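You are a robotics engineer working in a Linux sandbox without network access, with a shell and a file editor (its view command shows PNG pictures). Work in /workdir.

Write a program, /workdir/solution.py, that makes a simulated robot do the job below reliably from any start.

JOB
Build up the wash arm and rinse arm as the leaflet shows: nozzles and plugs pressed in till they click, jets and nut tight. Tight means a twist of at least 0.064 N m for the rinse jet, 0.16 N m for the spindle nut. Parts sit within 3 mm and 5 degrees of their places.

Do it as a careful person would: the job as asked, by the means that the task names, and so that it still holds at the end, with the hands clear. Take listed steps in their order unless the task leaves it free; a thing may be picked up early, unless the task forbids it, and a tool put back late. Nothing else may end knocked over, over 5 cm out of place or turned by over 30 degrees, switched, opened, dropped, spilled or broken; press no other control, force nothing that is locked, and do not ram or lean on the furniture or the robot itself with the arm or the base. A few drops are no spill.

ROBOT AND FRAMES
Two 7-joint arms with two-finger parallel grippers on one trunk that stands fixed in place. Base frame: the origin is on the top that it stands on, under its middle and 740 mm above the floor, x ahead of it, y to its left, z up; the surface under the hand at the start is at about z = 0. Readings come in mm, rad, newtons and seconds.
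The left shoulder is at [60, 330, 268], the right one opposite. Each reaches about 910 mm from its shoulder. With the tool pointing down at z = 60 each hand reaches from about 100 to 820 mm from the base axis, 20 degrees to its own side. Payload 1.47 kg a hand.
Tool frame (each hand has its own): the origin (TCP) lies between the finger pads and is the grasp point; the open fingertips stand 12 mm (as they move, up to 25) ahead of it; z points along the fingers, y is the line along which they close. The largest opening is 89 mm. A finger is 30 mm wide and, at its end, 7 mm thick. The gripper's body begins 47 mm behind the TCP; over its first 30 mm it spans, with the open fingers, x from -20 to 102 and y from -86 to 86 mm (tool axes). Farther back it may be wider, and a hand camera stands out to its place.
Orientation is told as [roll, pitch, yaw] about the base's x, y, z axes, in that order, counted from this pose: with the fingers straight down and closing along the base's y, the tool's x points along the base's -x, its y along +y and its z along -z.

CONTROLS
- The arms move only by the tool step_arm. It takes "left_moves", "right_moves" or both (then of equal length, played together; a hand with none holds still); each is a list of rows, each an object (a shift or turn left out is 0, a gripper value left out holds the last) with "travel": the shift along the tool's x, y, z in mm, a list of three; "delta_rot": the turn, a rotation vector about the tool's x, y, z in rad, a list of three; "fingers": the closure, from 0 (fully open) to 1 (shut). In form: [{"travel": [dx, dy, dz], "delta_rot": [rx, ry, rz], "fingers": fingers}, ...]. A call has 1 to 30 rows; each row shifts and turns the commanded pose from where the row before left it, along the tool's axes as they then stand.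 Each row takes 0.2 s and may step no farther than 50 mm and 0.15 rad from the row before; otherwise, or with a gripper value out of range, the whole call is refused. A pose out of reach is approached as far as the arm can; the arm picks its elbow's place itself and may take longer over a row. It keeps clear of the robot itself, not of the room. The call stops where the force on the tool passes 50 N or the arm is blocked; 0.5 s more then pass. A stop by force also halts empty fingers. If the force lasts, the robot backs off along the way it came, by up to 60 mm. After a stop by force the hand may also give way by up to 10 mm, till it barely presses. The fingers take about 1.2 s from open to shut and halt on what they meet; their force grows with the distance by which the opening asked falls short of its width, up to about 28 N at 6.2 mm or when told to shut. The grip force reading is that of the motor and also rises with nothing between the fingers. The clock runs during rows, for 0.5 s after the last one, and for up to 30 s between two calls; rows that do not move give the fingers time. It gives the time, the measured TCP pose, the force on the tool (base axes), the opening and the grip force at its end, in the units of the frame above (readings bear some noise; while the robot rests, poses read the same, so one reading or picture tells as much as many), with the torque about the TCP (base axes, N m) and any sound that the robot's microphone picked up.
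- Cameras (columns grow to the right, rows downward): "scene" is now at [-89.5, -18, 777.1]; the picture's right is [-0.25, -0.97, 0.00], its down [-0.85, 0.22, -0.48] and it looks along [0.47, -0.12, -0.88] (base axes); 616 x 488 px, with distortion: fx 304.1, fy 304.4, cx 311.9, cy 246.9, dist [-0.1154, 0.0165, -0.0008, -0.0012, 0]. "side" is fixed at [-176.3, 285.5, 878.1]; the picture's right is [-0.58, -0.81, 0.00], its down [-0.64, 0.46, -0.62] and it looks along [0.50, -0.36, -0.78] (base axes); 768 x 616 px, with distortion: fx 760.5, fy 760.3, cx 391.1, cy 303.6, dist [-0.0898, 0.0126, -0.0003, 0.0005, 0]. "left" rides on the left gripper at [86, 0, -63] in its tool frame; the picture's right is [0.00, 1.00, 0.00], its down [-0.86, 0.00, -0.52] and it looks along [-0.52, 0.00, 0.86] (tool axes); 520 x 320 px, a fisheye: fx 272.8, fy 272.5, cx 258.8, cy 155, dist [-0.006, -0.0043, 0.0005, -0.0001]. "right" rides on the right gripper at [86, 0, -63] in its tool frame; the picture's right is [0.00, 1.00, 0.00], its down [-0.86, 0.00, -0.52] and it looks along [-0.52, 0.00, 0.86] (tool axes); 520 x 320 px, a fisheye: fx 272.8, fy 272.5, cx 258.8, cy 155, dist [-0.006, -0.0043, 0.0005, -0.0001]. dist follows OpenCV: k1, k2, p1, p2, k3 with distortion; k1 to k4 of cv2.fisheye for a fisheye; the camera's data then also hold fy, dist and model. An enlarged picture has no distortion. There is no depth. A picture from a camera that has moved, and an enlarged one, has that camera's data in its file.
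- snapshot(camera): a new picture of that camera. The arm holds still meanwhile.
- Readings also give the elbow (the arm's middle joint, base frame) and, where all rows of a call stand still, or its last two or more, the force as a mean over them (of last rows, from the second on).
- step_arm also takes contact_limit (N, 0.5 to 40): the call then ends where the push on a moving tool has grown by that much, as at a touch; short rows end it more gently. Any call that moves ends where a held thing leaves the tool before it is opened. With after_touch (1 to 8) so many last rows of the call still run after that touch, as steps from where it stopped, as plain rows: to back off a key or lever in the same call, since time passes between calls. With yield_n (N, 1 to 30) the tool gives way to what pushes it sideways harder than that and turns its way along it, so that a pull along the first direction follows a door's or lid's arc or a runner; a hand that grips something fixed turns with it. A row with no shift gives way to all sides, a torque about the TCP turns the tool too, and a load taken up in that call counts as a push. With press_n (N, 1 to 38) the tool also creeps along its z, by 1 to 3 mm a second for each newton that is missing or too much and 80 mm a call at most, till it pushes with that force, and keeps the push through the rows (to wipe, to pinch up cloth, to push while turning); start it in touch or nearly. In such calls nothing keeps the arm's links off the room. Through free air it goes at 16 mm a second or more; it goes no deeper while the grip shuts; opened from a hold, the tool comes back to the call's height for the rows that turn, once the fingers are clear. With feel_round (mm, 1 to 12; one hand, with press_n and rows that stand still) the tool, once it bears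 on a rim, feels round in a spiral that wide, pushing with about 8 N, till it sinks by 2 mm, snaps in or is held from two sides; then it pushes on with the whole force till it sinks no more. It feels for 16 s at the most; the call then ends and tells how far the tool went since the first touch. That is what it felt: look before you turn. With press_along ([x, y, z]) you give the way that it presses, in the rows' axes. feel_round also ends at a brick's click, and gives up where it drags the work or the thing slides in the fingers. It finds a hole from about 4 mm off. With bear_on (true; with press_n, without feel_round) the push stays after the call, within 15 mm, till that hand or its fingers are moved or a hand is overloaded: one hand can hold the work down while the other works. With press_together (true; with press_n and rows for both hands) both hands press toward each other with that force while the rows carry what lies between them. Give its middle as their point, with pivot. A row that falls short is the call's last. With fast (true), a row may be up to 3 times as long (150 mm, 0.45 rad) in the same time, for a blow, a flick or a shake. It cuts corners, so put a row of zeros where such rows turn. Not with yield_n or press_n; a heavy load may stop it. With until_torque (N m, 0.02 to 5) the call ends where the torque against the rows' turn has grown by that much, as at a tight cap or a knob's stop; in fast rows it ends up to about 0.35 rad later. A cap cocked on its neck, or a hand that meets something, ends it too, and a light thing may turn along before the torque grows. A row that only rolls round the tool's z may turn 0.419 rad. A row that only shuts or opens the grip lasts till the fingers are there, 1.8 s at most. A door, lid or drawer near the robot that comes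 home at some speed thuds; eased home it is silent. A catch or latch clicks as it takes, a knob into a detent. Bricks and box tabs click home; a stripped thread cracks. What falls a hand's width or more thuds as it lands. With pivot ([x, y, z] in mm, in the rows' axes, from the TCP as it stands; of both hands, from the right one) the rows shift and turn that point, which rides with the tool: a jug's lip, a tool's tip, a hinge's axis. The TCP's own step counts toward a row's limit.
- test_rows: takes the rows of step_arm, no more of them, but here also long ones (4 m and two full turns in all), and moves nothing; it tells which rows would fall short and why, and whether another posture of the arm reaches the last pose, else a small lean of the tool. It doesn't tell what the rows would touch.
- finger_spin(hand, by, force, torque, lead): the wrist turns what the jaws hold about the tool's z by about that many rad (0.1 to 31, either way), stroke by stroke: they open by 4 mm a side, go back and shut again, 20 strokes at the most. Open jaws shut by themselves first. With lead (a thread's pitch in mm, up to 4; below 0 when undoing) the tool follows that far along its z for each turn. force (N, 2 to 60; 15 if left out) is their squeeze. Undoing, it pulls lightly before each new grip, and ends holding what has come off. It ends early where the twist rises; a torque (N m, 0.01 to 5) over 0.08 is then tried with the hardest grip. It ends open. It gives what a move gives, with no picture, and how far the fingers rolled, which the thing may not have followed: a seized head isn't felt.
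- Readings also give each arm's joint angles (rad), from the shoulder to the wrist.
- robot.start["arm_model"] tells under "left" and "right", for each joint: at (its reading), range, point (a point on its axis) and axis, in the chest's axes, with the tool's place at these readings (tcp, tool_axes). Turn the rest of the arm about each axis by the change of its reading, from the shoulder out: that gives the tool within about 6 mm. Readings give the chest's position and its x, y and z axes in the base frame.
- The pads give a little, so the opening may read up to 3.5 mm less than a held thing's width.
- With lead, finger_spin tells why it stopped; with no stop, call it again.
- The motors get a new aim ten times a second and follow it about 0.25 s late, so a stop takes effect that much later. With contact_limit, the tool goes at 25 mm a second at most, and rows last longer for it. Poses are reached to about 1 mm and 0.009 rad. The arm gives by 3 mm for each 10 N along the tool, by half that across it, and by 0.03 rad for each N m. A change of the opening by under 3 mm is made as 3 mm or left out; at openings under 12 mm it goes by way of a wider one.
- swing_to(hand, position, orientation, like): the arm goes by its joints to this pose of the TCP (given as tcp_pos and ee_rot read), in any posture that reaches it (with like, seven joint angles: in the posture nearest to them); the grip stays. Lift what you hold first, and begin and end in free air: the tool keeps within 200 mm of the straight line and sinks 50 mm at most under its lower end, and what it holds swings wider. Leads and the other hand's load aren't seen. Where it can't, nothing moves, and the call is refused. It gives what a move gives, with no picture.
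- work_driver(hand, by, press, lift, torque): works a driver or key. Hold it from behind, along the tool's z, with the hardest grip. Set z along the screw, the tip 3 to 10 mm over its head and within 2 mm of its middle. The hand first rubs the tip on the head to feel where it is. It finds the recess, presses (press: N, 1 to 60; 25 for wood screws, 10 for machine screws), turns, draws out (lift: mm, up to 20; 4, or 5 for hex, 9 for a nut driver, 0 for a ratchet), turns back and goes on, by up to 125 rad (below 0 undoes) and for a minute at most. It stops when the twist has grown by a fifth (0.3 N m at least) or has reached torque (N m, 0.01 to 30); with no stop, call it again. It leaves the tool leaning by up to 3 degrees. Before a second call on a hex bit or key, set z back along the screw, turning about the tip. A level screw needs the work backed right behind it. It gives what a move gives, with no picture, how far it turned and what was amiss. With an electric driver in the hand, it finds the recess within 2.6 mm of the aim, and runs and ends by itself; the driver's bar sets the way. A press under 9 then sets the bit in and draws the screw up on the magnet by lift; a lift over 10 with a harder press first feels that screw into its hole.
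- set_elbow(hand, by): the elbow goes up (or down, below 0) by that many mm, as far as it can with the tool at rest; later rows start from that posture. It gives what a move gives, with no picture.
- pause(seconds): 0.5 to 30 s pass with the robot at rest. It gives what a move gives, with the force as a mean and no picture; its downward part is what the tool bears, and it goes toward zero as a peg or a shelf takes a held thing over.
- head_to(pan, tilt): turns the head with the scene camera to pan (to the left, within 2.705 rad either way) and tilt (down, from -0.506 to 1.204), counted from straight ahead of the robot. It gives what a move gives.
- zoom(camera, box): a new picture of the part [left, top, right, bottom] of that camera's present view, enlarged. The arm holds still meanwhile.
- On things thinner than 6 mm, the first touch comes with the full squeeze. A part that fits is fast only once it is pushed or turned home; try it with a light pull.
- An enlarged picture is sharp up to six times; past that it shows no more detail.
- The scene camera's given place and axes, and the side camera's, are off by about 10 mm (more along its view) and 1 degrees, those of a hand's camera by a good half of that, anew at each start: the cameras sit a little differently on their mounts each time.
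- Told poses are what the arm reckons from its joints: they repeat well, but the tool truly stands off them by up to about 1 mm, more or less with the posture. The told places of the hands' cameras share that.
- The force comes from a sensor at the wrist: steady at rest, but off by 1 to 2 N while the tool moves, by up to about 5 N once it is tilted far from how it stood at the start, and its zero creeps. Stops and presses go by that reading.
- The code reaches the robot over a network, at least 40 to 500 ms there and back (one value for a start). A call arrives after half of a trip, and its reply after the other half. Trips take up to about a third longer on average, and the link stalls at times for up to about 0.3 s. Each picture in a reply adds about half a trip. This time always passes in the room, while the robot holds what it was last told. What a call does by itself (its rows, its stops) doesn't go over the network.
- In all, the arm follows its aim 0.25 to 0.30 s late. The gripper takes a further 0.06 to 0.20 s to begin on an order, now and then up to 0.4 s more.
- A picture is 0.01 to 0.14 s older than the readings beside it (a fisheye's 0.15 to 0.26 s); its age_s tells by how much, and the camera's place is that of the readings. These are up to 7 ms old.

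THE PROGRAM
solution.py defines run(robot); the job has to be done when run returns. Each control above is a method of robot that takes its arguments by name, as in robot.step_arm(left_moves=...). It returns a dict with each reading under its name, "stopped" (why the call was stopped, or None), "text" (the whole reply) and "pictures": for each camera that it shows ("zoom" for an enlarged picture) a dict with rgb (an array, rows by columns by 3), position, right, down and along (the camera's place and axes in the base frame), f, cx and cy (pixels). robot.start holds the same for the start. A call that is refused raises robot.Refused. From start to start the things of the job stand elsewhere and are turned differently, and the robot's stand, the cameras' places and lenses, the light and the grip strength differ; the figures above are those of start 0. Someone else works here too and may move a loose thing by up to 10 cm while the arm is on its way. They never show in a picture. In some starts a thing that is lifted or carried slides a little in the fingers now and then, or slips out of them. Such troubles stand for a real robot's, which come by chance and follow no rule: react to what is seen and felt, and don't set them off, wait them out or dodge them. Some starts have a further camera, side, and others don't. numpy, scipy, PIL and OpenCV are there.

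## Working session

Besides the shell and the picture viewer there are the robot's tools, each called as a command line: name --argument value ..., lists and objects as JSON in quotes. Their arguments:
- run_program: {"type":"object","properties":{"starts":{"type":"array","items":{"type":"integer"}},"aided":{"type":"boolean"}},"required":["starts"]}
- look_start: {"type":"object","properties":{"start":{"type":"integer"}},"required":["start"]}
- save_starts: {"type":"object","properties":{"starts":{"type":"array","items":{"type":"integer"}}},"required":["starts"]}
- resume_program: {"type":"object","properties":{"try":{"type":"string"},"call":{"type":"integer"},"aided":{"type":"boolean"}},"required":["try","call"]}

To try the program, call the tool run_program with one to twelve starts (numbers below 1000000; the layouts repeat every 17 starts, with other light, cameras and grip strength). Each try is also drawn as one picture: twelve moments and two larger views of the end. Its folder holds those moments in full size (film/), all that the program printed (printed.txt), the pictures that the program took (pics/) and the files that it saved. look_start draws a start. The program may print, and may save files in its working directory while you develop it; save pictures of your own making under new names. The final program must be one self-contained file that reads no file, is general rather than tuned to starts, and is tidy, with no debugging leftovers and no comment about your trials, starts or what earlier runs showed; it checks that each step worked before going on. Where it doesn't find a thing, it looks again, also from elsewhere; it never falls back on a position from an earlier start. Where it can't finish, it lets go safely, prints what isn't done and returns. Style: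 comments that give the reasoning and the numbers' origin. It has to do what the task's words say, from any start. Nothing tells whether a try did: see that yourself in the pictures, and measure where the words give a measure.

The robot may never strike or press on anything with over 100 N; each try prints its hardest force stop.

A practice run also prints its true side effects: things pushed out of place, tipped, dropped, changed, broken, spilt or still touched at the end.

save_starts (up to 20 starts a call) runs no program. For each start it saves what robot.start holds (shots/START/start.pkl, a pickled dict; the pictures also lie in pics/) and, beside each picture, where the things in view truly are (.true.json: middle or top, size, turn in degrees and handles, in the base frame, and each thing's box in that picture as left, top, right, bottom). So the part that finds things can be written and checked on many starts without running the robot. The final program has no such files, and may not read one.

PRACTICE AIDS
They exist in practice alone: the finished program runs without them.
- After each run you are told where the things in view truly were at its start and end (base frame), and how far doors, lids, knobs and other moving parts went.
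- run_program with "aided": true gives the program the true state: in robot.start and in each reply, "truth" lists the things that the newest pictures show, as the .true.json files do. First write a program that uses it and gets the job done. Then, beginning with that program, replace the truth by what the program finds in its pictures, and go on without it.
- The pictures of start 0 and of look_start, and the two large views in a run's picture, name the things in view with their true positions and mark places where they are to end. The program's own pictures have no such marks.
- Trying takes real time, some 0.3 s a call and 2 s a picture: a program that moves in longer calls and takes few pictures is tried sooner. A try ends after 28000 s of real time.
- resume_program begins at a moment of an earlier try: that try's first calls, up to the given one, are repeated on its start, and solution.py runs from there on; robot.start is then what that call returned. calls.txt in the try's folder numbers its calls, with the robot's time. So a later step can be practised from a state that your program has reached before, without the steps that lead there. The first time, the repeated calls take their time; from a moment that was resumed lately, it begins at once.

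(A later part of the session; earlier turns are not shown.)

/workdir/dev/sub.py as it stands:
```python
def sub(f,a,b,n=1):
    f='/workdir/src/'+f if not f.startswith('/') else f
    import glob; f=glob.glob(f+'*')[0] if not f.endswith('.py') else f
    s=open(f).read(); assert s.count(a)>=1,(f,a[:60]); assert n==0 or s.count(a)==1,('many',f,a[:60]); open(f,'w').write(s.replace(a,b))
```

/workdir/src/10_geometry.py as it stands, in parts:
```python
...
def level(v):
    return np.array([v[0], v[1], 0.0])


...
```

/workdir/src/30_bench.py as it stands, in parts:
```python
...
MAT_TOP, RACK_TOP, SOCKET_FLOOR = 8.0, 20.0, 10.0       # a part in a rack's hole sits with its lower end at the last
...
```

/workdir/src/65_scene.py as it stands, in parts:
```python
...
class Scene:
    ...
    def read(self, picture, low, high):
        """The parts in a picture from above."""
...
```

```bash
            for k, spin in enumerate((0, 180) if part.kind in ARMS else level_spin + np.arange(0, 360, 15)):
                tool = part.pose.R @ way.axes(spin)
                lean, roll = np.degrees([np.arccos(np.clip(-tool[2, 2], -1, 1)), np.arcsin(min(abs(tool[2, 1]), 1))])
                if lean < 67 and roll < 32:
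                    options.append((0.01 * (lean + abs(way.pitch)) + 0.025 * roll + 0.05 * (k % 2) + 0.5 * way.by_ends, way, spin))
        for cost, way, spin in sorted(options, key=lambda option: option[0]):
            grasp = self.fitting(part, way, way.axes(spin), solids, tall)
            if grasp:
                grasp.cost += cost
                yield grasp

    def fitting(self, part, way, axes, solids, tall):
        """The deepest grasp with these tool axes that there is room for."""
        kind, centre, width, line = part.kind, np.zeros(3), part.kind.width, axes[2] * part.kind.band
        if way.by_ends:
            ends = kind.points[:, 2]
            centre, width, line = UP * (ends.min() + ends.max()) / 2, float(np.ptp(ends)), np.array([0, 0, 3.0])
        height = part.pose(centre)[2] - max(part.heights()[0], self.scene.floor(part.pose.p))
        for lift in (0, 2, 4, 6.5):
            for opening in (width + 12, width + 6):
                spot, worth = pad_spot(width, opening, line, [(-(part.pose.R @ axes)[2], height - PAD_GAP - lift),
                                                              (-aim(0, way.pitch)[2], way.room)])
                if worth < 0.42:
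                    continue
                grasp = Grasp(part, Pose(centre - axes @ spot, axes), width, opening, way, 2 * (1.2 - worth) + 0.06 * (width + 12 - opening))
                skin = hand_skin(opening)
                if (grasp.has_room(grasp.tool(), solids, tall) and apart(grasp.tool()(skin), part.solids(), 1)
                        and apart(grasp.approach()(skin), solids, 1)):
                    return grasp
        return None

    def reachable(self, hand, grasps):
        """Those of the grasps that the arm can make, with a view of the part from above; the best of each dozen first."""
        while batch := list(islice(grasps, 12)):
            for grasp in batch:
                space = self.rig.space(hand, hand_balls(grasp.opening), alone=True)
                hover, target = space.above(grasp.approach()), grasp.tool()([0, 0, 20])
                grasp.hand = hand
                grasp.cost += 0.5 * space.entry([hover, grasp.approach(), grasp.tool()], self.rig.joints(hand))[1]
                grasp.cost += 2 * (not apart(np.linspace(target, hover(CAMERA_AT), 30), self.scene.tall(grasp.part), 8))
            yield from sorted((grasp for grasp in batch if grasp.cost < np.inf), key=lambda grasp: grasp.cost)

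    def placings(self, grasp, goals, alone=True):
        """Those of a part's goal poses that the hand can put it in, the best first."""
        space = self.rig.space(grasp.hand, np.r_[hand_balls(grasp.width), grasp.load()], alone)
        solids, tall = self.scene.obstacles(grasp.part), self.scene.tall(grasp.part)
        if not alone:
            other = OTHER[grasp.hand]
            solids += [s.moved(self.rig.pose(other)).grown(8) for s in finger_solids(self.rig.opening(other)) + BODY_SOLIDS]
        costs = [space.entry([space.above(goal * grasp.hold), goal * grasp.hold], self.rig.joints(grasp.hand))[1]
                 if grasp.has_room(goal * grasp.hold, solids, tall) else np.inf for goal in goals]
        return [goals[i] for i in np.argsort(costs) if costs[i] < np.inf]

    def ways_to(self, seat):
        """The ways of putting a part on its seat that the spindle and the other parts leave room for."""
        kind, ways = seat.kind, []
        solids = self.scene.obstacles(*self.scene.loose)
        for pitch in (0,) if seat.base.kind in ARMS or kind is NUT else PITCHES:
            way = Way(pitch, 0, kind.band - seat.pad_gap)
            spot, _ = pad_spot(kind.width, kind.width + 12, way.axes(0)[2] * kind.band, [(-way.axes(0)[2], way.room)])
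            grasp = Grasp(None, Pose(-way.axes(0) @ spot, way.axes(0)), kind.width, kind.width + 12)
            if any(grasp.has_room(goal * grasp.hold, solids, self.rig.work) for goal in seat.goals()):
                ways.append(way)
        return ways

    def ways_aside(self, kind, upright):
        if upright:
            return [Way(pitch, 0, kind.middle - PAD_GAP) for pitch in PITCHES]
        if len(kind.bodies) == 1 or kind in ARMS:
            return []
        tilt = lying_tilt(kind)
        room = rest_on(kind, about_y(tilt), np.zeros(2), 0).p[2] - PAD_GAP
        return ([Way(pitch, side * np.degrees(tilt), room) for pitch in PITCHES for side in (1, -1)]
                + [Way(0, side * 90, room, by_ends=True) for side in (1, -1) if kind is not BUSH])

    def to_seat(self, part, seat, without=()):
        """A grasp with which the part can be put on its seat as it lies, or None."""
        ways = self.ways_to(seat)
        for hand in seat.hands(self.scene.hands_for(part.pose.p)):
            failed = []
            for grasp in self.reachable(hand, (g for g in self.grasps(part, ways, without) if g.way not in failed)):
                if grasp.way not in failed:
                    if self.placings(grasp, seat.goals()):
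                        return grasp
                    failed.append(grasp.way)
        return None

    def spots(self, part, wish):
        """Free, level places for a part, near `wish` and outside the arms' zones, the best first, each with a heading."""
        scene, kind = self.scene, part.kind
        grid = np.stack(np.meshgrid(np.arange(-230, 161, 15), np.arange(-450, 451, 15), [0]), -1).reshape(-1, 3)
        places = scene.eyes.bench(grid)
        solids = [solid for solid in scene.obstacles(part) if solid not in scene.fixtures[-2:]]
        found = []
        for yaw in np.arange(6) * np.pi / 6 if kind in ARMS else [0]:
            balls = places[:, None] + kind.balls[:, :3] @ about_z(yaw).T
            floors = scene.floor(balls[:, :, None] + (kind.balls[0, 3] + 6) * np.array([toward(k * np.pi / 3) for k in range(6)]))
            balls[..., 2] = floors.max((1, 2))[:, None] + 6
            room = np.min([solid.distance(balls) for solid in solids], 0).min(1) - kind.balls[0, 3]
            offset = np.abs(scene.manifold.pose.local(balls)[..., :2])
            barred = (offset < WASH_ZONE).all(-1) | (offset < RINSE_ZONE).all(-1) & (kind in (JET, TOP_WASHER, NUT))
            cost = norm(level(places - wish)) / 350 - np.minimum(room, 45) / 25 + 0.5 * (floors[:, 0, 0] != MAT_TOP)
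            usable = (np.ptp(floors, axis=(1, 2)) == 0) & (floors[:, 0, 0] <= MAT_TOP) & (room > 10) & ~barred.any(1)
            found += [(cost[i], places[i] + floors[i, 0, 0] * UP, yaw) for i in np.flatnonzero(usable & (norm(level(places - part.pose.p)) > 40))]
        kept = []
        for _, place, yaw in sorted(found, key=lambda entry: entry[0]):
            if all(norm(place - other) > 45 for other, _ in kept):
                kept.append((place, yaw))
                yield kept[-1]

    def put_aside(self, grasp, wish, useful):
        """A pose at a free spot that the hand can put the part in and that is `useful`, or None."""
        kind, way = grasp.part.kind, grasp.way
        for place, along in islice(self.spots(grasp.part, wish), 10):
            yaws = np.degrees(along) + np.array([0, 180]) if kind in ARMS else range(0, 360, 30)
            goals = [rest_on(kind, aim(yaw, way.pitch) @ grasp.hold.R.T, place, place[2]) for yaw in yaws]
            for goal in self.placings(grasp, goals)[:4 if way.tilt else 1]:
                if useful(Part(kind, goal, close=True)):
                    return goal
        return None

    def to_spot(self, part, upright, wish, useful, without=()):
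        """A grasp and a goal pose that bring the part to a free spot, upright or on its side; or None."""
        for hand in self.scene.hands_for(part.pose.p):
            failed = []
            for grasp in self.reachable(hand, (g for g in self.grasps(part, self.ways_aside(part.kind, upright), without) if g.way not in failed)):
                if grasp.way not in failed:
                    if goal := self.put_aside(grasp, wish, useful):
                        return grasp, goal
                    failed.append(grasp.way)
                if len(failed) == 3:
                    break
        return None

    def can_take(self, part, ways, hands, *without):
        return any(next(self.reachable(hand, islice(self.grasps(part, ways, without), 12)), None) for hand in hands)

    def better_place(self, part, wish, useful, without=()):
        """The next move toward having the part upright at a `useful` spot. Where it can't be stood up from where
        it lies, as when it is upside down or hemmed in, it is first laid down where it can."""
        def can_stand(laid):
            return self.can_take(laid, self.ways_aside(part.kind, True), self.scene.hands_for(laid.pose.p), part)

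        return self.to_spot(part, True, wish, useful, without) or self.to_spot(part, False, part.pose.p, can_stand, without)

    def on_bar(self, hand, bar, reach):
        """Grasps on a fitted arm, `reach` along it from the spindle, with the pads 14 mm down its sides."""
        kind = bar.kind
        width = round(2 * float(np.interp(abs(reach), *kind.half_widths.T)), 1)
        solids, tall = self.scene.obstacles(bar), self.scene.tall(bar, *bar.carried)
        grasps = []
        for yaw in (0, 180):
            for pitch in (0, -20, 20):
                axes = aim(yaw, pitch)
                spot, _ = pad_spot(width, width + 20, axes[2] * 7, [(-axes[2], 7)])
                grasp = Grasp(bar, Pose([reach, 0, kind.face - 7] - axes @ spot, axes), width, width + 20, cost=abs(pitch) / 40)
                # Its camera, which stands far out, is best turned away from the other hand.
                grasp.cost += 0.8 * (axes[0, 0] * reach < 0)
                if grasp.has_room(grasp.tool(), solids, tall):
                    grasps.append(grasp)
        return self.reachable(hand, iter(grasps))
E
cat > src/75_handling.py <<'E'


# ---------------------------------------------------------------- handling

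SPINDLE_TOP, SHOULDER_TOP = 146.0, 131.0        # the spindle is 8 mm thick between these heights, and 12 mm below
GIVE = np.array([0.15, 0.15, 0.3])              # mm for each newton, of a tool that points down
PITCH_OF_THREAD = 1.25                          # M8


class Hands:
    """Takes, carries and fits parts, and checks each of these steps."""

    def __init__(self, rig, eyes, scene, planner):
        self.rig, self.eyes, self.scene, self.planner = rig, eyes, scene, planner
        self.grip = dict.fromkeys(HANDS)        # the grasp that each hand has shut on

    def confirm(self, hand, part, firmness, target=None):
        """Looks at a part from where the hand is, and corrects its pose."""
        radius = min(part.kind.radius, 60) + 16
        picture = self.eyes.shoot(hand, part.pose.p if target is None else target, radius)
        pose, share = self.scene.refit([picture], part, firmness)
        if share < 0.45:
            part.close = False
            raise Astray(f"the {part.kind.name} isn't where it should be")
        part.move(pose)

    def take(self, grasp):
        """Shuts a hand on a part, after a last look from just above it."""
        rig, hand, part = self.rig, grasp.hand, grasp.part
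        print('take', hand, part, 'lean', np.degrees(angle_between(grasp.tool().z, -UP)).round(), grasp.way and (grasp.way.pitch, round(grasp.way.tilt), grasp.way.by_ends), 'spot', grasp.hold.local([0, 0, 0]), grasp.opening, round(grasp.cost, 2))  #DEV
        rig.fingers(hand, grasp.opening)
        rig.go(hand, rig.space(hand).above(grasp.approach()), grasp.approach(), grasp.tool())
        if part in self.scene.built:    # an arm on the spindle can only swing round it and see-saw a little
            firmness = stiffness([0.4, 0.4, 0.2], [0.01, 0.03, 0.05], part.pose.R)
        else:                           # one picture can't tell height from distance, so the height is kept
            firmness = stiffness([2, 2, 0.05], [0.005, 0.005, 0.05])
        self.confirm(hand, part, firmness, grasp.tool()([0, 0, 20]))

        tool, approach = grasp.tool(), grasp.approach()
        down = unit(tool.p - approach.p)
        # The arm's reckoning may be 1 mm off; where the pads have to go right down to the table, they feel for it.
        to_table = not apart(tool(hand_skin(grasp.opening)), self.scene.fixtures, PAD_GAP + 0.8)
        touched = rig.move(hand, approach, 5, contact_limit=8)
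        if not touched:
            rig.settle(hand, approach)
            touched = rig.feel(hand, down, 22 + 2.5 * to_table, [22], step=2)
        short = (tool.p - rig.pose(hand).p) @ down
        print('  touched', touched, to_table, round(short, 2), rig.pose(hand).p - tool.p)  #DEV
        if touched and short > 2:
            part.close = False
            raise Astray(f"the fingers met something beside the {part.kind.name}")
        rig.settle(hand, tool + down * -(short + 0.5) * touched)
        self.grip[hand] = grasp
        # Rubber goes oval in a full grip, and the seal has to stay round to pass over its boss.
        rig.fingers(hand, grasp.width - 5 if part.kind is SEAL else 0)
        rig.rest(hand, 1)
        print('  grip', rig.opening(hand), grasp.width, rig.state[hand + '_gripper_force'], rig.force(hand))  #DEV
        if not -7 < rig.opening(hand) - grasp.width < 2:
            part.close = False
            self.let_go(hand)
            raise Astray(f"the fingers didn't shut on the {part.kind.name}")

    def let_go(self, hand):
        grasp, self.grip[hand], self.rig.load[hand] = self.grip[hand], None, NO_BALLS
        self.rig.fingers(hand, grasp.opening)
        self.rig.shift(hand, unit(UP - (UP @ self.rig.pose(hand).y) * self.rig.pose(hand).y) * 20, 5)
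        self.rig.rise(hand)

    def pick(self, grasp):
        rig, hand, part = self.rig, grasp.hand, grasp.part
        rig.park(OTHER[hand])
        self.take(grasp)
        self.scene.loose.remove(part)
        skin = np.concatenate([solid.skin(4) for solid in part.solids()])
        for other in self.scene.loose:      # what leaned on it will now lie differently
            other.close &= apart(skin, other.solids(), 1.5)
        rig.load[hand] = grasp.load()
        rig.shift(hand, UP * 14, 3)
        rig.rise(hand)

    def held(self, grasp):
        """The part where the hand now holds it."""
        return Part(grasp.part.kind, self.rig.pose(grasp.hand) * grasp.hold.inverse(), close=True)

    def carry(self, grasp, goal):
        """Brings a part over its goal, and sees how it sits in the fingers. Gives the picture."""
        rig, hand, kind = self.rig, grasp.hand, grasp.part.kind
        rig.go(hand, rig.space(hand).above(goal * grasp.hold), goal * grasp.hold, step=25 if kind in ARMS else 45)
        tool, start = rig.pose(hand), self.held(grasp).pose
        picture = self.eyes.shoot(hand, start.p - 12 * UP, min(kind.radius, 50) + 32)
        pose, share, _ = fit([(picture, picture.hidden)], kind.features, start, stiffness([0.7, 0.2, 0.7], [0.003, 0.03, 0.003], tool.R), (3, 2, 1.2, 0.8))
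        print('  in hand', (pose.p - start.p) @ tool.R, np.degrees(turn_of(pose.R @ start.R.T)) @ tool.R, round(share, 2), 'w', rig.opening(hand), 'pic', picture.index)  #DEV
        LOG[picture.index]['held'] = (kind.name, start.p, start.R)  #DEV
        if rig.opening(hand) < grasp.width - 7:
            raise Astray(f"the {kind.name} has left the fingers")
        return picture

    def lower(self, grasp, goal, to, wary=()):
        """Lowers a part till it is `to` mm above its goal, or touches. Gives whether it touched, and how far above it is."""
        rig, hand, tool = self.rig, grasp.hand, goal * grasp.hold
        height = rig.pose(hand).p[2] - tool.p[2]
        rig.settle(hand, tool + height * UP)
        touched = rig.feel(hand, -UP, height - to, [height - at for at in wary])
        print('  lower', round(height, 1), '->', to, touched, rig.pose(hand).p - tool.p, rig.force(hand))  #DEV
        return touched, rig.pose(hand).p[2] - tool.p[2]

    def put_down(self, grasp, goal):
        part = grasp.part
        print('put down at', goal.p)  #DEV
        self.carry(grasp, goal)
        touched, height = self.lower(grasp, goal, 6)
        if not touched:
            touched, height = self.lower(grasp, goal, -6, [3, -3])
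        part.pose = goal
        self.scene.loose.append(part)
        self.let_go(grasp.hand)
        self.confirm(grasp.hand, part, stiffness([2, 2, 0.05], [0.005, 0.005, 0.1]))

    def relocate(self, grasp, goal):
        self.pick(grasp)
        self.put_down(grasp, goal)

    def centre(self, grasp, slack):
        """Touches the spindle with a part's bore from four sides, and gives the shift that centres it."""
        rig, hand = self.rig, grasp.hand
        middle = start = rig.pose(hand)
        across = unit(level(start.y))
        for way in (across, np.cross(UP, across)):
            ends = []
            for side in (1, -1):
                if not rig.feel(hand, side * way, 2 * slack + 3, step=1, limit=2.0):
                    raise Trouble(f"the {grasp.part.kind.name} isn't round the spindle")
                ends.append((rig.pose(hand).p - middle.p) @ way)
            middle = middle + np.mean(ends) * way
            print('  centre', np.round(ends, 2), slack)  #DEV
            rig.settle(hand, middle)
        return middle

    def thread(self, grasp, goal):
        """Lowers a part over the spindle on to its seat. Where it catches on a step, it is centred by touch."""
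        rig, hand, kind = self.rig, grasp.hand, grasp.part.kind
        seat = goal.p[2] - kind.middle
        # The steps: the spindle's end and shoulder, the boss for the seal, and the wash arm's hub for the bush.
        steps = [top - seat for top in (SPINDLE_TOP, SHOULDER_TOP)[:2 if kind.bore < 14 else 0]] + {SEAL: [9], BUSH: [22]}.get(kind, [])
        stops = [step + 3 for step in steps] + [3]
        tries = 0
        while tries < 4:
            touched, height = self.lower(grasp, goal, stops[0] if stops else -5, steps + [0, -3])
            if touched and height < 2.5 or not touched and not stops:
                return height
            if touched and seat + height > SPINDLE_TOP - 3:
                break
            if touched:
                tries += 1
                rig.shift(hand, 2 * UP)
            if touched or (kind is WASH_ARM and len(stops) == 1):       # the bush only goes into a hub that is centred
                thickness = 8 if seat + height > SHOULDER_TOP - 1.5 else 12
                goal = goal + level(self.centre(grasp, (kind.bore - thickness) / 2).p - (goal * grasp.hold).p)
            if not touched:
                stops.pop(0)
        raise Trouble(f"the {kind.name} doesn't go down the spindle")

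    def steady(self, hand, bar, reach, home):
        """Holds a fitted arm by one end, level and in its direction `home`: free, it see-saws under 2 N."""
        grasp = next(self.planner.on_bar(hand, bar, reach), None)
        if not grasp:
            raise NoWay(f"the {hand} hand can't hold the {bar.kind.name}")
        self.take(grasp)
        self.swivel(grasp, Pose(bar.pose.p, home))

    def swivel(self, grasp, pose):
        """Turns a fitted arm about its hub, along an arc."""
        rig, bar = self.rig, grasp.part
        twist, start = turn_of(pose.R @ bar.pose.R.T), rig.pose(grasp.hand)
        print('  swivel', np.degrees(twist))  #DEV
        if norm(twist) > 0.012:
            arc = [start.turned(turn(share * twist), bar.pose.p) for share in np.linspace(0, 1, 2 + int(norm(twist) / 0.04))]
            if rig.space(grasp.hand).line(rig.joints(grasp.hand), arc[1:]) is None:
                raise NoWay(f"there is no room to turn the {bar.kind.name}")
            if rig.play(grasp.hand, [row for a, b in zip(arc, arc[1:]) for row in rows_between(a, b, 14)], contact_limit=12):
                raise Trouble(f"the {bar.kind.name} doesn't turn freely")
            bar.move(pose)
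            self.scene.update_work()

    def find_hole(self, hand):
        reply = self.rig.call("step_arm", **{hand + "_moves": [STILL] * 2}, press_n=8, feel_round=4)
        print('  feel_round', [l for l in reply['text'].splitlines() if not l.startswith(('left_', 'right_', 'chest', 'head pan'))])  #DEV

    def press_in(self, grasp, goal, reach):
        """Presses a nozzle or plug into the wash arm till it clicks. The other hand holds the arm's far end
        down: it goes down by as much as it gives way, so the arm stays level. Both yield to forces sideways."""
        rig, hand, holder = self.rig, grasp.hand, OTHER[grasp.hand]
        touched, height = self.lower(grasp, goal, 13)
        rig.rest(hand)
        zero, held_at = {h: rig.force(h) for h in HANDS}, rig.pose(holder).p[2]
        rig.heard = ""
        if not touched:
            touched, height = self.lower(grasp, goal, 0, [10, 4])
        if height > 7:
            self.find_hole(hand)
        for _ in range(30):
            push = {h: rig.force(h) - zero[h] for h in HANDS}
            print('   press', (rig.pose(hand).p - (goal * grasp.hold).p), push[hand], round(rig.pose(holder).p[2] - held_at, 1), push[holder])  #DEV
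            if "snap" in rig.heard or push[hand][2] > 41:
                break
            step = 2.5 if push[hand][2] < 28 else 1.2
            sink = rig.pose(holder).p[2] - held_at + 0.5 * step * abs(reach) / 178
            rig.shift_both({hand: 0.1 * level(push[hand]) - step * UP, holder: 0.1 * level(push[holder]) - sink * UP})
        for _ in range(4):
            push = {h: rig.force(h) - zero[h] for h in HANDS}
            print('   relax', push[hand], push[holder])  #DEV
            if max(norm(force) for force in push.values()) < 2:
                break
            rig.shift_both({h: GIVE * push[h] for h in HANDS})
        if "snap" not in rig.heard:
            raise Trouble(f"the {grasp.part.kind.name} didn't click")

    def screw_in(self, grasp, goal, lead_in, entry, torque):
        """Sets a jet or the nut on its thread, which begins `lead_in` above its seat, and turns it tight.
        At `entry` above the seat, it would stand on the rim."""
        rig, hand, kind = self.rig, grasp.hand, grasp.part.kind
        touched, height = self.lower(grasp, goal, entry + 3)
        if not touched:
            touched, height = self.lower(grasp, goal, 0, [entry, lead_in])
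        if height > (entry + lead_in) / 2:
            self.find_hole(hand)
            print('   after', (rig.pose(hand).p - (goal * grasp.hold).p), rig.force(hand))  #DEV
        turned = 0.0
        while turned < 2 * np.pi * (lead_in + 3) / PITCH_OF_THREAD:
            reply = rig.call("finger_spin", hand=hand, by=24, force=15, torque=torque, lead=PITCH_OF_THREAD)
            turned += reply["fingers rolled"]
            print('   spin', reply["fingers rolled"], reply.get('strokes'), reply['stopped'], (rig.pose(hand).p - (goal * grasp.hold).p))  #DEV
            if reply["stopped"]:
                break
        if "rose to the torque" not in (reply["stopped"] or ""):
            raise Trouble(f"the {kind.name} didn't come tight")
E
cat > src/80_job.py <<'E'


# ---------------------------------------------------------------- the job

class Seat:
    """Where a part belongs: on the manifold's axis with its lower end at `height`, or in the arm's hole at `reach`."""

    def __init__(self, scene, kind, height, bar=None, reach=0.0):
        self.scene, self.kind, self.height, self.bar, self.reach = scene, kind, height, bar, reach
        self.pad_gap = 3.0 if bar is WASH_ARM else 1.5      # a part that is pressed in may slide a little in the pads
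        self.part = None

    @property
    def base(self):
        return next(part for part in self.scene.built if part.kind is self.bar) if self.bar else self.scene.manifold

    def pose(self):
        if self.bar:
            return self.base.pose * Pose([self.reach, 0, self.kind.middle + self.height])
        return Pose(level(self.base.pose.p) + UP * (self.height + self.kind.middle), self.scene.home(self.kind))

    def goals(self):
        return [self.pose() * Pose([0, 0, 0], about_z(a)) for a in np.radians(range(0, 360, 180 if self.kind in ARMS else 30))]

    def hands(self, nearer_first):
        """Each hand fills the wash arm's holes on its own side, while the other holds the other end."""
        return [HANDS[self.reach < 0]] if self.bar is WASH_ARM else nearer_first

    def __str__(self):
        return self.kind.name + (f" at {self.reach:+.0f} mm" if self.bar else "")


class Job:
    def __init__(self, robot):
        self.rig = Rig(robot)
        self.eyes = Eyes(self.rig)

    def set_up(self):
        self.eyes.find_bench()
        for hand in HANDS:
            self.rig.park(hand)
        self.eyes.calibrate()
        self.scene = scene = Scene(self.rig, self.eyes)
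        self.planner = Planner(self.rig, scene)
        self.hands = Hands(self.rig, self.eyes, scene, self.planner)
        # The leaflet's order. Heights on the spindle add up the parts' own; in the arms they count from the hub's middle.
        # The inner jets come first, so that the hand that holds the arm is never near the one that turns.
        self.seats = ([Seat(scene, kind, height) for kind, height in ((SEAL, 39), (THRUST, 48), (WASH_ARM, 56), (BUSH, 60))]
                      + [Seat(scene, NOZZLE, -3, WASH_ARM, reach) for reach in (60, 100, 140, -60, -100, -140)]
                      + [Seat(scene, PLUG, -3, WASH_ARM, reach) for reach in (-180, 180)]
                      + [Seat(scene, SPACER, 91), Seat(scene, RINSE_ARM, 107)]
                      + [Seat(scene, JET, -0.5, RINSE_ARM, reach) for reach in (70, -70, 135, -135)]
                      + [Seat(scene, TOP_WASHER, 125), Seat(scene, NUT, 133)])
        scene.survey()
        scene.measure(scene.manifold)

    def candidates(self, kind, seat):
        """The loose parts of a kind, the handiest first."""
        def cost(part):
            room = min([norm(part.pose.p - other.pose.p) for other in self.scene.loose if other is not part] + [60])
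            return (part.tilt() > 30) - 0.5 * part.close - room / 60 - 2 * min(part.share, 0.6) + norm(part.pose.p - seat.pose().p) / 600

        return sorted((part for part in self.scene.loose if part.kind is kind), key=cost)

    def blocker(self, part, plan):
        """The first thing to move so that `plan`, told which parts to disregard, finds a way."""
        skin = np.concatenate([solid.skin(8) for solid in part.solids()])
        others = [other for other in self.scene.loose if other is not part and not apart(skin, other.solids(), 110)]
        others.sort(key=lambda other: min(solid.distance(skin).min() for solid in other.solids()))
        return next((others[count] for count in range(min(len(others), 4)) if plan(others[:count + 1])), None)

    def improve(self, part, wish, useful=lambda part: True, depth=2):
        """One step toward having a part upright at a free and useful spot. Gives whether there was one to take."""
        if not part.close:
            try:
                self.scene.measure(part)
                return True
            except NoWay:
                pass
        elif plan := self.planner.better_place(part, wish, useful):
            self.hands.relocate(*plan)
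            return True
        other = depth and self.blocker(part, lambda without: self.planner.better_place(part, wish, useful, without))
        print('blocker of', part, ':', other)  #DEV
        return bool(other) and self.improve(other, other.pose.p, depth=depth - 1)

    def fetch(self, seat):
        """A grasp with which a part can go on the seat. Parts are measured, stood up and moved as that needs."""
        ways = self.planner.ways_to(seat)
        for _ in range(12):
            for part in self.candidates(seat.kind, seat):
                def useful(moved):
                    return self.planner.can_take(moved, ways, seat.hands(self.scene.hands_for(moved.pose.p)), part)

                if part.close and (grasp := self.planner.to_seat(part, seat)):
                    return grasp
                if self.improve(part, (part.pose.p + seat.pose().p) / 2, useful):
                    break
            else:
                break
        raise Astray(f"no {seat.kind.name} is to be had")

    def clear_under(self, zone):
        """Moves the parts that an arm would hang over."""
        stuck = []
        for _ in range(30):
            under = [part for part in self.scene.loose if part.kind in SMALL_KINDS and part not in stuck
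                     and (np.abs(self.scene.manifold.pose.local(part.pose.p)[:2]) < zone - 4).all()]
            if not under:
                return
            if not self.improve(under[0], under[0].pose.p):
                stuck.append(under[0])

    def mount(self, seat):
        rig, scene, hands, kind = self.rig, self.scene, self.hands, seat.kind
        if kind in ARMS:
            self.clear_under(WASH_ZONE if kind is WASH_ARM else RINSE_ZONE)
        grasp = self.fetch(seat)
        hand, holder, part = grasp.hand, OTHER[grasp.hand], grasp.part
        hands.pick(grasp)
        if seat.bar:
            rig.park(hand)
            # The wash arm is held at its end; the rinse arm at its end too, or between its jets once the end has one.
            reach = 178 if seat.bar is WASH_ARM else 135 if abs(seat.reach) < 100 else 102
            hands.steady(holder, seat.base, -np.sign(seat.reach) * reach, scene.home(seat.bar))
        goals = self.planner.placings(grasp, seat.goals(), alone=False)
        if not goals:
            raise NoWay(f"the {hand} hand doesn't reach the seat")
        spin = seat.pose().inverse() * goals[0]
        picture = hands.carry(grasp, goals[0])
        firmness = stiffness([1.5, 1.5, 0.1], [0.002, 0.002, 0.01])
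        pose, share = scene.refit([picture], seat.base, firmness, held=[hands.held(grasp)])
        if seat.bar and share > 0.45:
            seat.base.move(pose)
        goal = seat.pose() * spin
        if seat.bar is WASH_ARM:
            hands.press_in(grasp, goal, seat.reach)
        elif kind is JET:
            hands.screw_in(grasp, goal, 4.5, 8.5, 0.14)
        elif kind is NUT:
            hands.screw_in(grasp, goal, 8.2, 13, 0.3)
        else:
            hands.thread(grasp, goal)
        part.pose = seat.pose() if kind in ARMS else goal
        seat.part = part
        seat.base.carried.append(part)
        scene.built.append(part)
        hands.let_go(hand)
        scene.update_work()
        hands.confirm(hand, part, stiffness([0.5, 0.5, 2], [0.03, 0.03, 0.3 if kind is NUT else 0.03]))
        part.pose = seat.pose() if kind in ARMS else goal
        if seat.bar:
            hands.let_go(holder)
E
python3 - <<'E'
exec(open('/workdir/dev/sub.py').read())
sub('65','''    def missing(self, kind):''','''    def home(self, kind):
        """The axes of a fitted part. Seen from above, the leaflet has the arms crossed and midway between the
        manifold's four bolts; the wash arm is put across the bench, where each hand reaches one end."""
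        yaw = heading(self.eyes.bench.x)
        return about_z(yaw + wrap(heading(self.manifold.pose.x) - yaw, np.pi / 2) + np.pi / 2 * (kind is WASH_ARM))

    def missing(self, kind):''')
sub('65','''        self.manifold = self.manifold or found.pop(0)
''','''        if not self.manifold:
            self.manifold = found.pop(0)
            self.manifold.pose = Pose(self.manifold.pose.p, self.home(MANIFOLD))
''')
E
cat > dev/mock.py <<'E'
# kinematic mock: python3 dev/mock.py layout...   (tests planning and job logic only)
import glob,sys,time,json,re,traceback
src=''.join(open(f).read() for f in sorted(glob.glob('/workdir/src/*.py')))
src='\n'.join(l for l in src.split('\n') if not ('#DEV' in l and ('.index' in l)))
V='-v' in sys.argv
exec(re.sub(r'\bprint\((.*#DEV)',r'say(\1',src))
np.set_printoptions(precision=1,suppress=True,linewidth=170)
def say(*a):
    if V or a[0] in ('blocker of',): print('   ',*a)
class Refused(Exception): pass
class Robot:
    Refused=Refused
    def __init__(s):
        s.q={h:PARKING[2].copy() for h in HANDS}; s.w={h:88.7 for h in HANDS}; s.t=0; s.start=s.reply(); s.job=None; s.calls=0
    def reply(s,stopped=None,text='',**k):
        r=dict(text=text,stopped=stopped,**k)
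        for h in HANDS:
            T=tool_pose(h,s.q[h]); r[h+'_tcp_pos']=T.p; r[h+'_ee_rot']=Rotation.from_matrix(T.R@TOOL_DOWN).as_euler('xyz'); r[h+'_joint angles']=s.q[h]; r[h+'_gripper_width']=s.w[h]; r[h+'_contact_force']=[0,0,0]; r[h+'_gripper_force']=0
        return r
    def swing_to(s,hand,like,**k): s.t+=1.5+np.abs(s.q[hand]-like).max(); s.calls+=1; s.q[hand]=np.array(like); return s.reply()
    def finger_spin(s,**k): s.t+=80; return s.reply('rose to the torque',**{'fingers rolled':18})
    def step_arm(s,**k):
        s.calls+=1
        for h in HANDS:
            rows=k.get(h+'_moves',[]); s.t+=0.2*len(rows)+0.45
            for row in rows:
                T=tool_pose(h,s.q[h]); assert norm(np.array(row.get('travel',[0,0,0.])))<=50 and norm(np.array(row.get('delta_rot',[0,0,0.])))<=0.15
                if 'fingers' in row:
                    g=s.job.hands.grip[h]; s.w[h]=max(88.7*(1-row['fingers']),g.width if g else 0); continue
                if row==STILL: continue
                p=follow(h,s.q[h],T*Pose(row['travel'],turn(row.get('delta_rot',[0,0,0]))))
                if p is None: raise RuntimeError('row fails '+h+str(s.q[h]))
                s.q[h]=p[-1]
        return s.reply(text='heard: snap' if 'left_moves' in k and 'right_moves' in k else '')
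K={k.name:k for k in SMALL_KINDS+ARMS}
def layout(n,rng):
    T=json.load(open(f'/workdir/shots/{n}/pics/000_scene.true.json'))['things']; parts=[]
    m=[t for t in T if 'manifold' in t['name']][0]; bench=Pose([320,-50,0] if n==4 else m['centre'][:2]+[0])
    for t in T:
        if t['name'] in K:
            k=K[t['name']]; R=about_z(np.radians(t['yaw']))@about_y(np.radians(t['tilt'])); h=k.points[:,2]
            p=Pose(np.array(t['centre'])-R@[0,0,(h.min()+h.max())/2],R)
            if t['tilt'] in (0,90,180) and k not in ARMS: p=rest_on(k,R,p.p,min((0,8,10),key=lambda f:abs(f-p(k.points)[:,2].min())))
            parts.append(Part(k,p))
    return bench,Part(MANIFOLD,Pose(m['centre'][:2]+[0],about_z(np.radians(-5 if n==4 else 0))),close=True),parts
def trial(n):
    rng=np.random.default_rng(n); robot=Robot(); bench,man,parts=layout(n%17,rng)
    def init(s,rig): s.rig=rig; s.head=None
    Eyes.__init__=init; Eyes.find_bench=lambda s:s.set_bench(bench); Eyes.calibrate=lambda s:None
    Eyes.shoot=lambda s,name,t,r:Picture(np.zeros((4,4,3),np.float32),s.rig.pose(name)*Pose(CAMERA_AT,CAMERA_AXES),100,[2,2])
    def survey(s):
        if s.manifold: return
        s.manifold=man; s.loose=parts; s.update_work()
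        for k in (NUT,JET,JET,JET,JET):
            while 1:
                p=bench([rng.uniform(-190,90),rng.uniform(-410,-150),0]); f=s.floor(p); lying=k is JET and rng.random()<0.3
                a=Part(k,rest_on(k,about_z(rng.uniform(0,7))@about_y(np.pi/2*lying),p,f))
                if f<=8 and apart(np.concatenate([x.skin(4) for x in a.solids()]),[x for o in parts for x in o.solids()]+s.fixtures[:-2]+man.solids(),4) and apart(a.pose(k.points),s.fixtures[-2:],-0.1): parts.append(a); break
    def inspect(s,place):
        s.two_views(place,55,185)
        for p in s.loose: p.close|=norm(level(p.pose.p-place))<45 and p.kind not in ARMS
    Scene.survey=survey; Scene.inspect=inspect; Scene.refit=lambda s,pics,part,*a,**k:(part.pose,1.0)
    Hands.centre=lambda s,g,slack:s.rig.pose(g.hand)
    moves=[]; rel=Hands.relocate
    def relocate(s,g,goal): moves.append(f"{g.hand[0]}:{g.part.kind.name.split()[-1]}{g.part.tilt():.0f}>{abs(g.way.tilt):.0f}p{g.way.pitch}{'E'*g.way.by_ends}"); rel(s,g,goal)
    Hands.relocate=relocate
    job=Job(robot); robot.job=job; job.set_up(); t0=time.time(); res='ok'
    try:
        for seat in job.seats:
            t1=time.time(); say('==',seat); job.mount(seat)
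            if time.time()-t1>25: moves.append(f'[{seat} {time.time()-t1:.0f}s]')
    except Exception as e:
        res=f'FAIL at {seat}: {e!r}'
        if not isinstance(e,Trouble) or V: traceback.print_exc()
    Hands.relocate=rel
    print(n,res,f'cpu {time.time()-t0:.0f} sim {robot.t:.0f} calls {robot.calls}',' '.join(moves),flush=True)
for a in sys.argv[1:]:
    if a.isdigit(): trial(int(a))
E
OMP_NUM_THREADS=1 timeout 550 python3 dev/mock.py 0 -v 2>&1 | grep -v -E 'press|relax|lower|touched|grip|swivel|spin' | cut -c1-200 | tail -70
```

```text
Traceback (most recent call last):
  File "/workdir/dev/mock.py", line 70, in trial
    t1=time.time(); say('==',seat); job.mount(seat)
                                    ~~~~~~~~~^^^^^^
  File "<string>", line 2035, in mount
  File "<string>", line 2014, in fetch
  File "<string>", line 1997, in improve
  File "<string>", line 1666, in better_place
  File "<string>", line 1650, in to_spot
  File "<string>", line 1636, in put_aside
  File "<string>", line 1624, in spots
  File "<string>", line 40, in level
ValueError: setting an array element with a sequence. The requested array has an inhomogeneous shape after 1 dimensions. The detected shape was (3,) + inhomogeneous part.
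    == seal ring
    take left seal[315.  25.  12.] t0 a90 s1.00 lean 48.0 (-48, 0, False) spot [-13.   -0.   20.7] 66 2.82
    == thrust washer
    take left thrust[405.  25.  12.] t0 a90 s1.00 lean 48.0 (-48, 0, False) spot [-13.   -0.   21.9] 58 2.97
    == wash arm
    take right wash[496. -14.  29.] t0 a-90 s1.00 lean 40.0 (-40, 0, False) spot [-7.5  0.  13. ] 70 1.89
    == bearing bush
    take left bush[232.   39.   34.5] t0 a179 s1.00 lean 0.0 (0, 0, False) spot [ 0.   0.  21.4] 50 1.38
    == wash nozzle at +60 mm
0 FAIL at wash nozzle at +60 mm: ValueError('setting an array element with a sequence. The requested array has an inhomogeneous shape after 1 dimensions. The detected shape was (3,) + inhomogeneous pa
```

```bash
cd /workdir; python3 - <<'E'
exec(open('/workdir/dev/sub.py').read())
sub('10','return np.array([v[0], v[1], 0.0])','return np.asarray(v) * [1.0, 1.0, 0.0]')
E
OMP_NUM_THREADS=1 timeout 550 python3 dev/mock.py 0 -v 2>&1 | grep -v -E 'press|relax|lower|touched|grip|swivel|spin ' | cut -c1-200 | tail -90
```

```text
    == seal ring
    take left seal[315.  25.  12.] t0 a90 s1.00 lean 48.0 (-48, 0, False) spot [-13.   -0.   20.7] 66 2.82
    == thrust washer
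    take left thrust[405.  25.  12.] t0 a90 s1.00 lean 48.0 (-48, 0, False) spot [-13.   -0.   21.9] 58 2.97
    == wash arm
    take right wash[496. -14.  29.] t0 a-90 s1.00 lean 40.0 (-40, 0, False) spot [-7.5  0.  13. ] 70 1.89
    == bearing bush
    take left bush[232.   39.   34.5] t0 a179 s1.00 lean 0.0 (0, 0, False) spot [ 0.   0.  21.4] 50 1.38
    == wash nozzle at +60 mm
    take left nozzle[270.   96.4  18.4] t90 a-69 s1.00 lean 15.0 (0, 90, True) spot [ 7.   2.8 17. ] 38.0 1.2
    put down at [245.   35.   18.4]
    take left nozzle[245.   35.   18.4] t90 a-120 s1.00 lean 30.0 (-60, 0, False) spot [ 0.  -0.  22.5] 32.8 2.3
    put down at [245.  -10.   23.8]
    take left nozzle[245.  -10.   23.8] t0 a-75 s1.00 lean 0.0 (0, 0, False) spot [ 0.   0.  22.5] 32.8 1.66
    take right wash[ 370. -100.   69.] t0 a90 s1.00 lean 0.0 None spot [-178.     0.    17.6] 55.6 0.66
    == wash nozzle at +100 mm
    take left nozzle[245.7 152.4  18.4] t90 a9 s1.00 lean 0.0 (0, 90, False) spot [ 0.   0.  15.5] 32.8 1.06
    put down at [245.   35.   18.4]
    take left nozzle[245.   35.   18.4] t90 a90 s1.00 lean 30.0 (-60, 0, False) spot [ 0.  -0.  22.5] 32.8 3.27
    put down at [245.  -10.   23.8]
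    take left nozzle[245.  -10.   23.8] t0 a-90 s1.00 lean 0.0 (0, 0, False) spot [ 0.   0.  22.5] 32.8 1.71
    take right wash[ 370. -100.   69.] t0 a90 s1.00 lean 0.0 None spot [-178.     0.    17.6] 55.6 0.59
    == wash nozzle at +140 mm
    take left nozzle[418.  275.8  10.4] t90 a90 s1.00 lean 30.0 (-60, 0, False) spot [ 0.  -0.  22.5] 32.8 2.97
    put down at [515.  185.   23.8]
    take left nozzle[515.  185.   23.8] t0 a90 s1.00 lean 0.0 (0, 0, False) spot [ 0.   0.  22.5] 32.8 1.53
    take right wash[ 370. -100.   69.] t0 a90 s1.00 lean 0.0 None spot [-178.     0.    17.6] 55.6 0.59
    == wash nozzle at -60 mm
    take left nozzle[226.3 252.4  10.4] t90 a171 s1.00 lean 15.0 (0, -90, True) spot [-7.  -2.8 17. ] 38.0 2.0
    put down at [200.  290.   10.4]
    take left nozzle[200.  290.   10.4] t90 a60 s1.00 lean 34.0 (-56, 0, False) spot [ 1.5  0.  22.5] 32.8 4.05
    put down at [260.   20.   23.8]
    take right nozzle[260.   20.   23.8] t0 a75 s1.00 lean 0.0 (0, 0, False) spot [ 0.   0.  22.5] 32.8 1.6
    take left wash[ 370. -100.   69.] t0 a90 s1.00 lean 20.0 None spot [-177.3    0.   -41.8] 55.6 0.82
    == wash nozzle at -100 mm
    take left nozzle[311.6 281.3  10.4] t90 a55 s1.00 lean 0.0 (0, -90, False) spot [ 0.   0.  15.5] 32.8 1.07
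    put down at [515.  215.   18.4]
    take left nozzle[515.  215.   18.4] t90 a60 s1.00 lean 30.0 (-60, 0, False) spot [ 0.  -0.  22.5] 32.8 2.26
    put down at [455.    5.   23.8]
    take right nozzle[455.    5.   23.8] t0 a-120 s1.00 lean 0.0 (0, 0, False) spot [ 0.   0.  22.5] 32.8 1.56
    take left wash[ 370. -100.   69.] t0 a90 s1.00 lean 0.0 None spot [-178.     0.    17.6] 55.6 0.94
    == wash nozzle at -140 mm
    take left nozzle[359.4 297.8  10.4] t90 a164 s1.00 lean 34.0 (-56, 0, False) spot [ 1.5  0.  22.5] 32.8 4.09
    put down at [290.    5.   23.8]Traceback (most recent call last):
  File "/workdir/dev/mock.py", line 70, in trial
    t1=time.time(); say('==',seat); job.mount(seat)
                                    ~~~~~~~~~^^^^^^
  File "<string>", line 2035, in mount
  File "<string>", line 2018, in fetch
Astray: no rinse arm is to be had

    take right nozzle[290.    5.   23.8] t0 a30 s1.00 lean 0.0 (0, 0, False) spot [ 0.   0.  22.5] 32.8 1.59
    take left wash[ 370. -100.   69.] t0 a90 s1.00 lean 20.0 None spot [-177.3    0.   -41.8] 55.6 0.82
    == end plug at -180 mm
    take right plug[192.   98.   17.8] t0 a-68 s1.00 lean 0.0 (0, 0, False) spot [ 0.  0. 21.] 37 1.43
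    take left wash[ 370. -100.   69.] t0 a90 s1.00 lean 20.0 None spot [-177.3    0.   -41.8] 55.6 0.91
    == end plug at +180 mm
    take left plug[266.  201.   25.8] t0 a-86 s1.00 lean 0.0 (0, 0, False) spot [ 0.  0. 21.] 37 2.04
    take right wash[ 370. -100.   69.] t0 a90 s1.00 lean 0.0 None spot [-178.     0.    17.6] 55.6 2.59
    == spacer sleeve
    take right spacer[ 234. -116.   16.] t0 a-29 s1.00 lean 0.0 (0, 0, False) spot [ 0.   0.  18.5] 40 1.64
    == rinse arm
    blocker of rinse[ 178. -152.    9.] t0 a92 s1.00 : None
0 FAIL at rinse arm: Astray('no rinse arm is to be had') cpu 19 sim 1196 calls 579 l:nozzle90>90p0E l:nozzle90>0p-60 l:nozzle90>90p0 l:nozzle90>0p-60 l:nozzle90>0p-60 l:nozzle90>90p0E l:nozzle90>0p-56
```

```bash
cd /workdir; python3 - <<'E'
exec(open('/workdir/dev/sub.py').read())
sub('70','for lift in (0, 2, 4, 6.5):','for lift in (0, 2, 4, 6, MAT_TOP):')
E
for i in "0 1 2 3 4 5 6 7 8" "9 10 11 12 13 14 15 16"; do (OMP_NUM_THREADS=1 timeout 570 python3 dev/mock.py $i 2>&1 | cut -c1-420 > "/tmp/m${i:0:1}.txt" &) ; done; sleep 400; cat /tmp/m0.txt /tmp/m9.txt
```

```text
    blocker of rinse[ 178. -152.    9.] t0 a92 s1.00 : None
0 FAIL at rinse arm: Astray('no rinse arm is to be had') cpu 20 sim 1196 calls 579 l:nozzle90>90p0E l:nozzle90>0p-60 l:nozzle90>90p0 l:nozzle90>0p-60 l:nozzle90>0p-60 l:nozzle90>90p0E l:nozzle90>0p-56 l:nozzle90>90p0 l:nozzle90>0p-60 l:nozzle90>0p-56
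    blocker of rinse[132.  13.  14.] t10 a83 s1.00 : None
1 FAIL at rinse arm: Astray('no rinse arm is to be had') cpu 22 sim 1287 calls 624 r:sleeve0>0p0 r:nut0>0p0 l:nozzle90>90p15 l:nozzle90>0p-60 l:nozzle90>90p34 l:nozzle90>0p-56 l:nozzle90>90p0 l:nozzle90>0p34 l:nozzle90>0p30 l:nozzle90>0p-60 l:plug0>0p0
2 FAIL at wash nozzle at +140 mm: NoWay('the left arm finds no path') cpu 16 sim 656 calls 311 r:bush0>0p0 r:jet0>0p0 r:nozzle90>0p-60 l:nozzle90>90p-15 l:nozzle90>0p30 l:nozzle90>90p15 l:nozzle90>0p30
    blocker of bush[139.  -90.    4.2] t180 a-154 s1.00 : None
3 FAIL at bearing bush: Astray('no bearing bush is to be had') cpu 4 sim 237 calls 109 r:sleeve0>0p0 l:nozzle0>0p0
4 ok cpu 41 sim 2306 calls 924 r:sleeve0>0p0 r:washer0>0p0 r:jet0>0p0 l:nozzle90>90p0 l:nozzle90>0p-60 l:nozzle90>90p15 l:nozzle90>0p-56 l:nozzle90>90p15 l:nozzle90>0p-60 l:nozzle90>90p0E l:nozzle90>0p-56 l:nozzle90>90p15 r:nozzle90>0p-60 r:jet0>90p34 r:jet0>0p-30 r:jet90>0p-60 r:jet90>0p30
5 ok cpu 27 sim 1963 calls 773 r:bush0>0p0 l:nozzle0>0p0 r:nut0>0p0 l:nozzle90>0p-60 l:nozzle90>90p0 l:nozzle90>0p-60 l:nozzle90>90p-30 l:nozzle90>0p30 l:nozzle90>0p-60 l:plug0>0p0
6 ok cpu 28 sim 2119 calls 835 r:sleeve0>0p0 r:jet90>0p-60 l:nozzle90>0p-56 l:nozzle90>90p0E l:nozzle90>0p-60 l:nozzle90>90p0 l:nozzle90>0p-60 l:nozzle99>90p15 l:nozzle90>0p-60 l:nozzle90>90p15 l:nozzle90>0p-56 l:nozzle90>0p-56 l:plug0>0p0 l:plug90>0p-56
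7 FAIL at wash nozzle at +100 mm: NoWay('the left arm finds no path') cpu 14 sim 555 calls 264 r:sleeve0>0p0 l:nozzle90>90p0 r:nut0>0p0 r:jet0>0p0 r:jet0>0p15 l:nozzle90>0p-48
8 FAIL at wash nozzle at +100 mm: NoWay('the left arm has no room for a straight move') cpu 8 sim 531 calls 248 r:sleeve0>0p0 r:washer0>0p0 r:jet0>0p0 l:nozzle90>90p-56 l:nozzle90>0p30 l:nozzle90>90p-15
    blocker of plug[144.  195.    8.3] t180 a76 s1.00 : None
9 FAIL at end plug at +180 mm: Astray('no end plug is to be had') cpu 18 sim 1086 calls 521 r:bush0>0p0 r:sleeve0>0p0 l:nozzle90>0p-60 l:nozzle90>90p0 l:nozzle90>0p-60 l:nozzle90>0p-56 l:nozzle90>90p0E l:nozzle90>0p-60 l:nozzle90>0p-60 l:nozzle90>0p30 l:plug0>0p0
10 ok cpu 37 sim 2263 calls 895 r:bush0>0p0 r:sleeve0>0p0 l:nozzle0>0p0 l:nozzle90>90p15 l:nozzle90>0p-60 l:nozzle90>90p0 l:nozzle90>0p34 l:nozzle90>90p15 l:nozzle90>0p30 l:nozzle90>90p15 l:nozzle90>0p30 l:nozzle90>90p0E l:nozzle90>0p-60 l:plug0>0p0 r:jet0>0p-15 r:jet90>0p-48
    blocker of nozzle[327.9 365.   11.5] t58 a-155 s1.00 : plug[314.  387.   17.8] t0 a-48 s1.00
11 ok cpu 33 sim 2189 calls 870 r:bush0>0p0 r:sleeve0>0p0 r:jet0>0p0 r:jet90>0p-60 r:jet90>0p-56 l:nozzle90>0p-60 l:nozzle90>0p-56 l:nozzle90>0p-48 l:nozzle90>90p-15 l:nozzle90>0p34 l:nozzle90>90p0E r:nozzle90>0p30 l:plug0>0p-15 l:nozzle58>0p-60 l:plug90>90p0 l:plug90>0p-60
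12 ok cpu 32 sim 2215 calls 874 r:bush0>0p0 l:nozzle0>0p0 l:nozzle90>90p-15 l:nozzle90>0p-56 l:nozzle90>90p0 l:nozzle90>0p-56 l:nozzle90>0p-60 l:nozzle90>90p0E l:nozzle90>0p-56 l:nozzle90>90p34 l:nozzle90>0p-60 l:plug0>0p0 r:jet90>90p0 r:jet90>0p-60 r:jet90>90p0E r:jet90>0p-60
13 ok cpu 26 sim 1912 calls 730 r:bush0>0p0 r:washer0>0p0 r:nut0>0p0 l:nozzle90>90p15 l:nozzle90>0p-60 l:nozzle90>0p-56 l:nozzle90>0p-60 l:nozzle132>90p-15 l:nozzle90>0p-60 l:nozzle90>0p-60
    blocker of thrust[237. 113.  12.] t0 a169 s1.00? : rinse[193.  47.  20.] t5 a-116 s1.00?
    blocker of thrust[237. 113.  12.] t0 a169 s1.00? : rinse[193.  47.  20.] t5 a-116 s1.00
    blocker of nozzle[290.1 410.6  10.4] t90 a109 s1.00 : plug[307.  387.    8.3] t180 a-97 s1.00?
    blocker of plug[307.  387.    8.3] t180 a-97 s1.00 : None
14 FAIL at end plug at +180 mm: Astray('no end plug is to be had') cpu 27 sim 1279 calls 619 l:arm5>0p15 r:bush0>0p0 r:sleeve0>0p0 l:nozzle90>90p0 l:nozzle90>0p-60 l:nozzle90>0p-60 l:nozzle90>90p-15 l:nozzle90>0p34 l:nozzle90>90p15 l:nozzle90>0p30 l:nozzle90>90p-15 l:nozzle90>0p-60 l:nozzle90>0p-56 l:plug0>0p-15
15 ok cpu 26 sim 2038 calls 792 r:bush0>0p0 r:sleeve0>0p0 r:nut0>0p0 l:nozzle90>0p-60 l:nozzle90>90p0 r:nozzle90>0p-60 l:nozzle90>0p-56 l:nozzle90>90p15 l:nozzle90>0p-48 l:nozzle90>0p-60 l:plug0>0p0 r:jet90>0p-60
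16 ok cpu 29 sim 2151 calls 848 l:washer0>0p15 r:bush0>0p0 r:sleeve0>0p0 r:nut0>0p0 r:jet0>0p0 l:nozzle90>90p0 l:nozzle90>0p-60 l:nozzle90>90p0E l:nozzle90>0p-56 l:nozzle90>0p-60 l:nozzle90>90p0E l:nozzle90>0p-60 l:nozzle90>0p-60 r:jet90>0p-60
```

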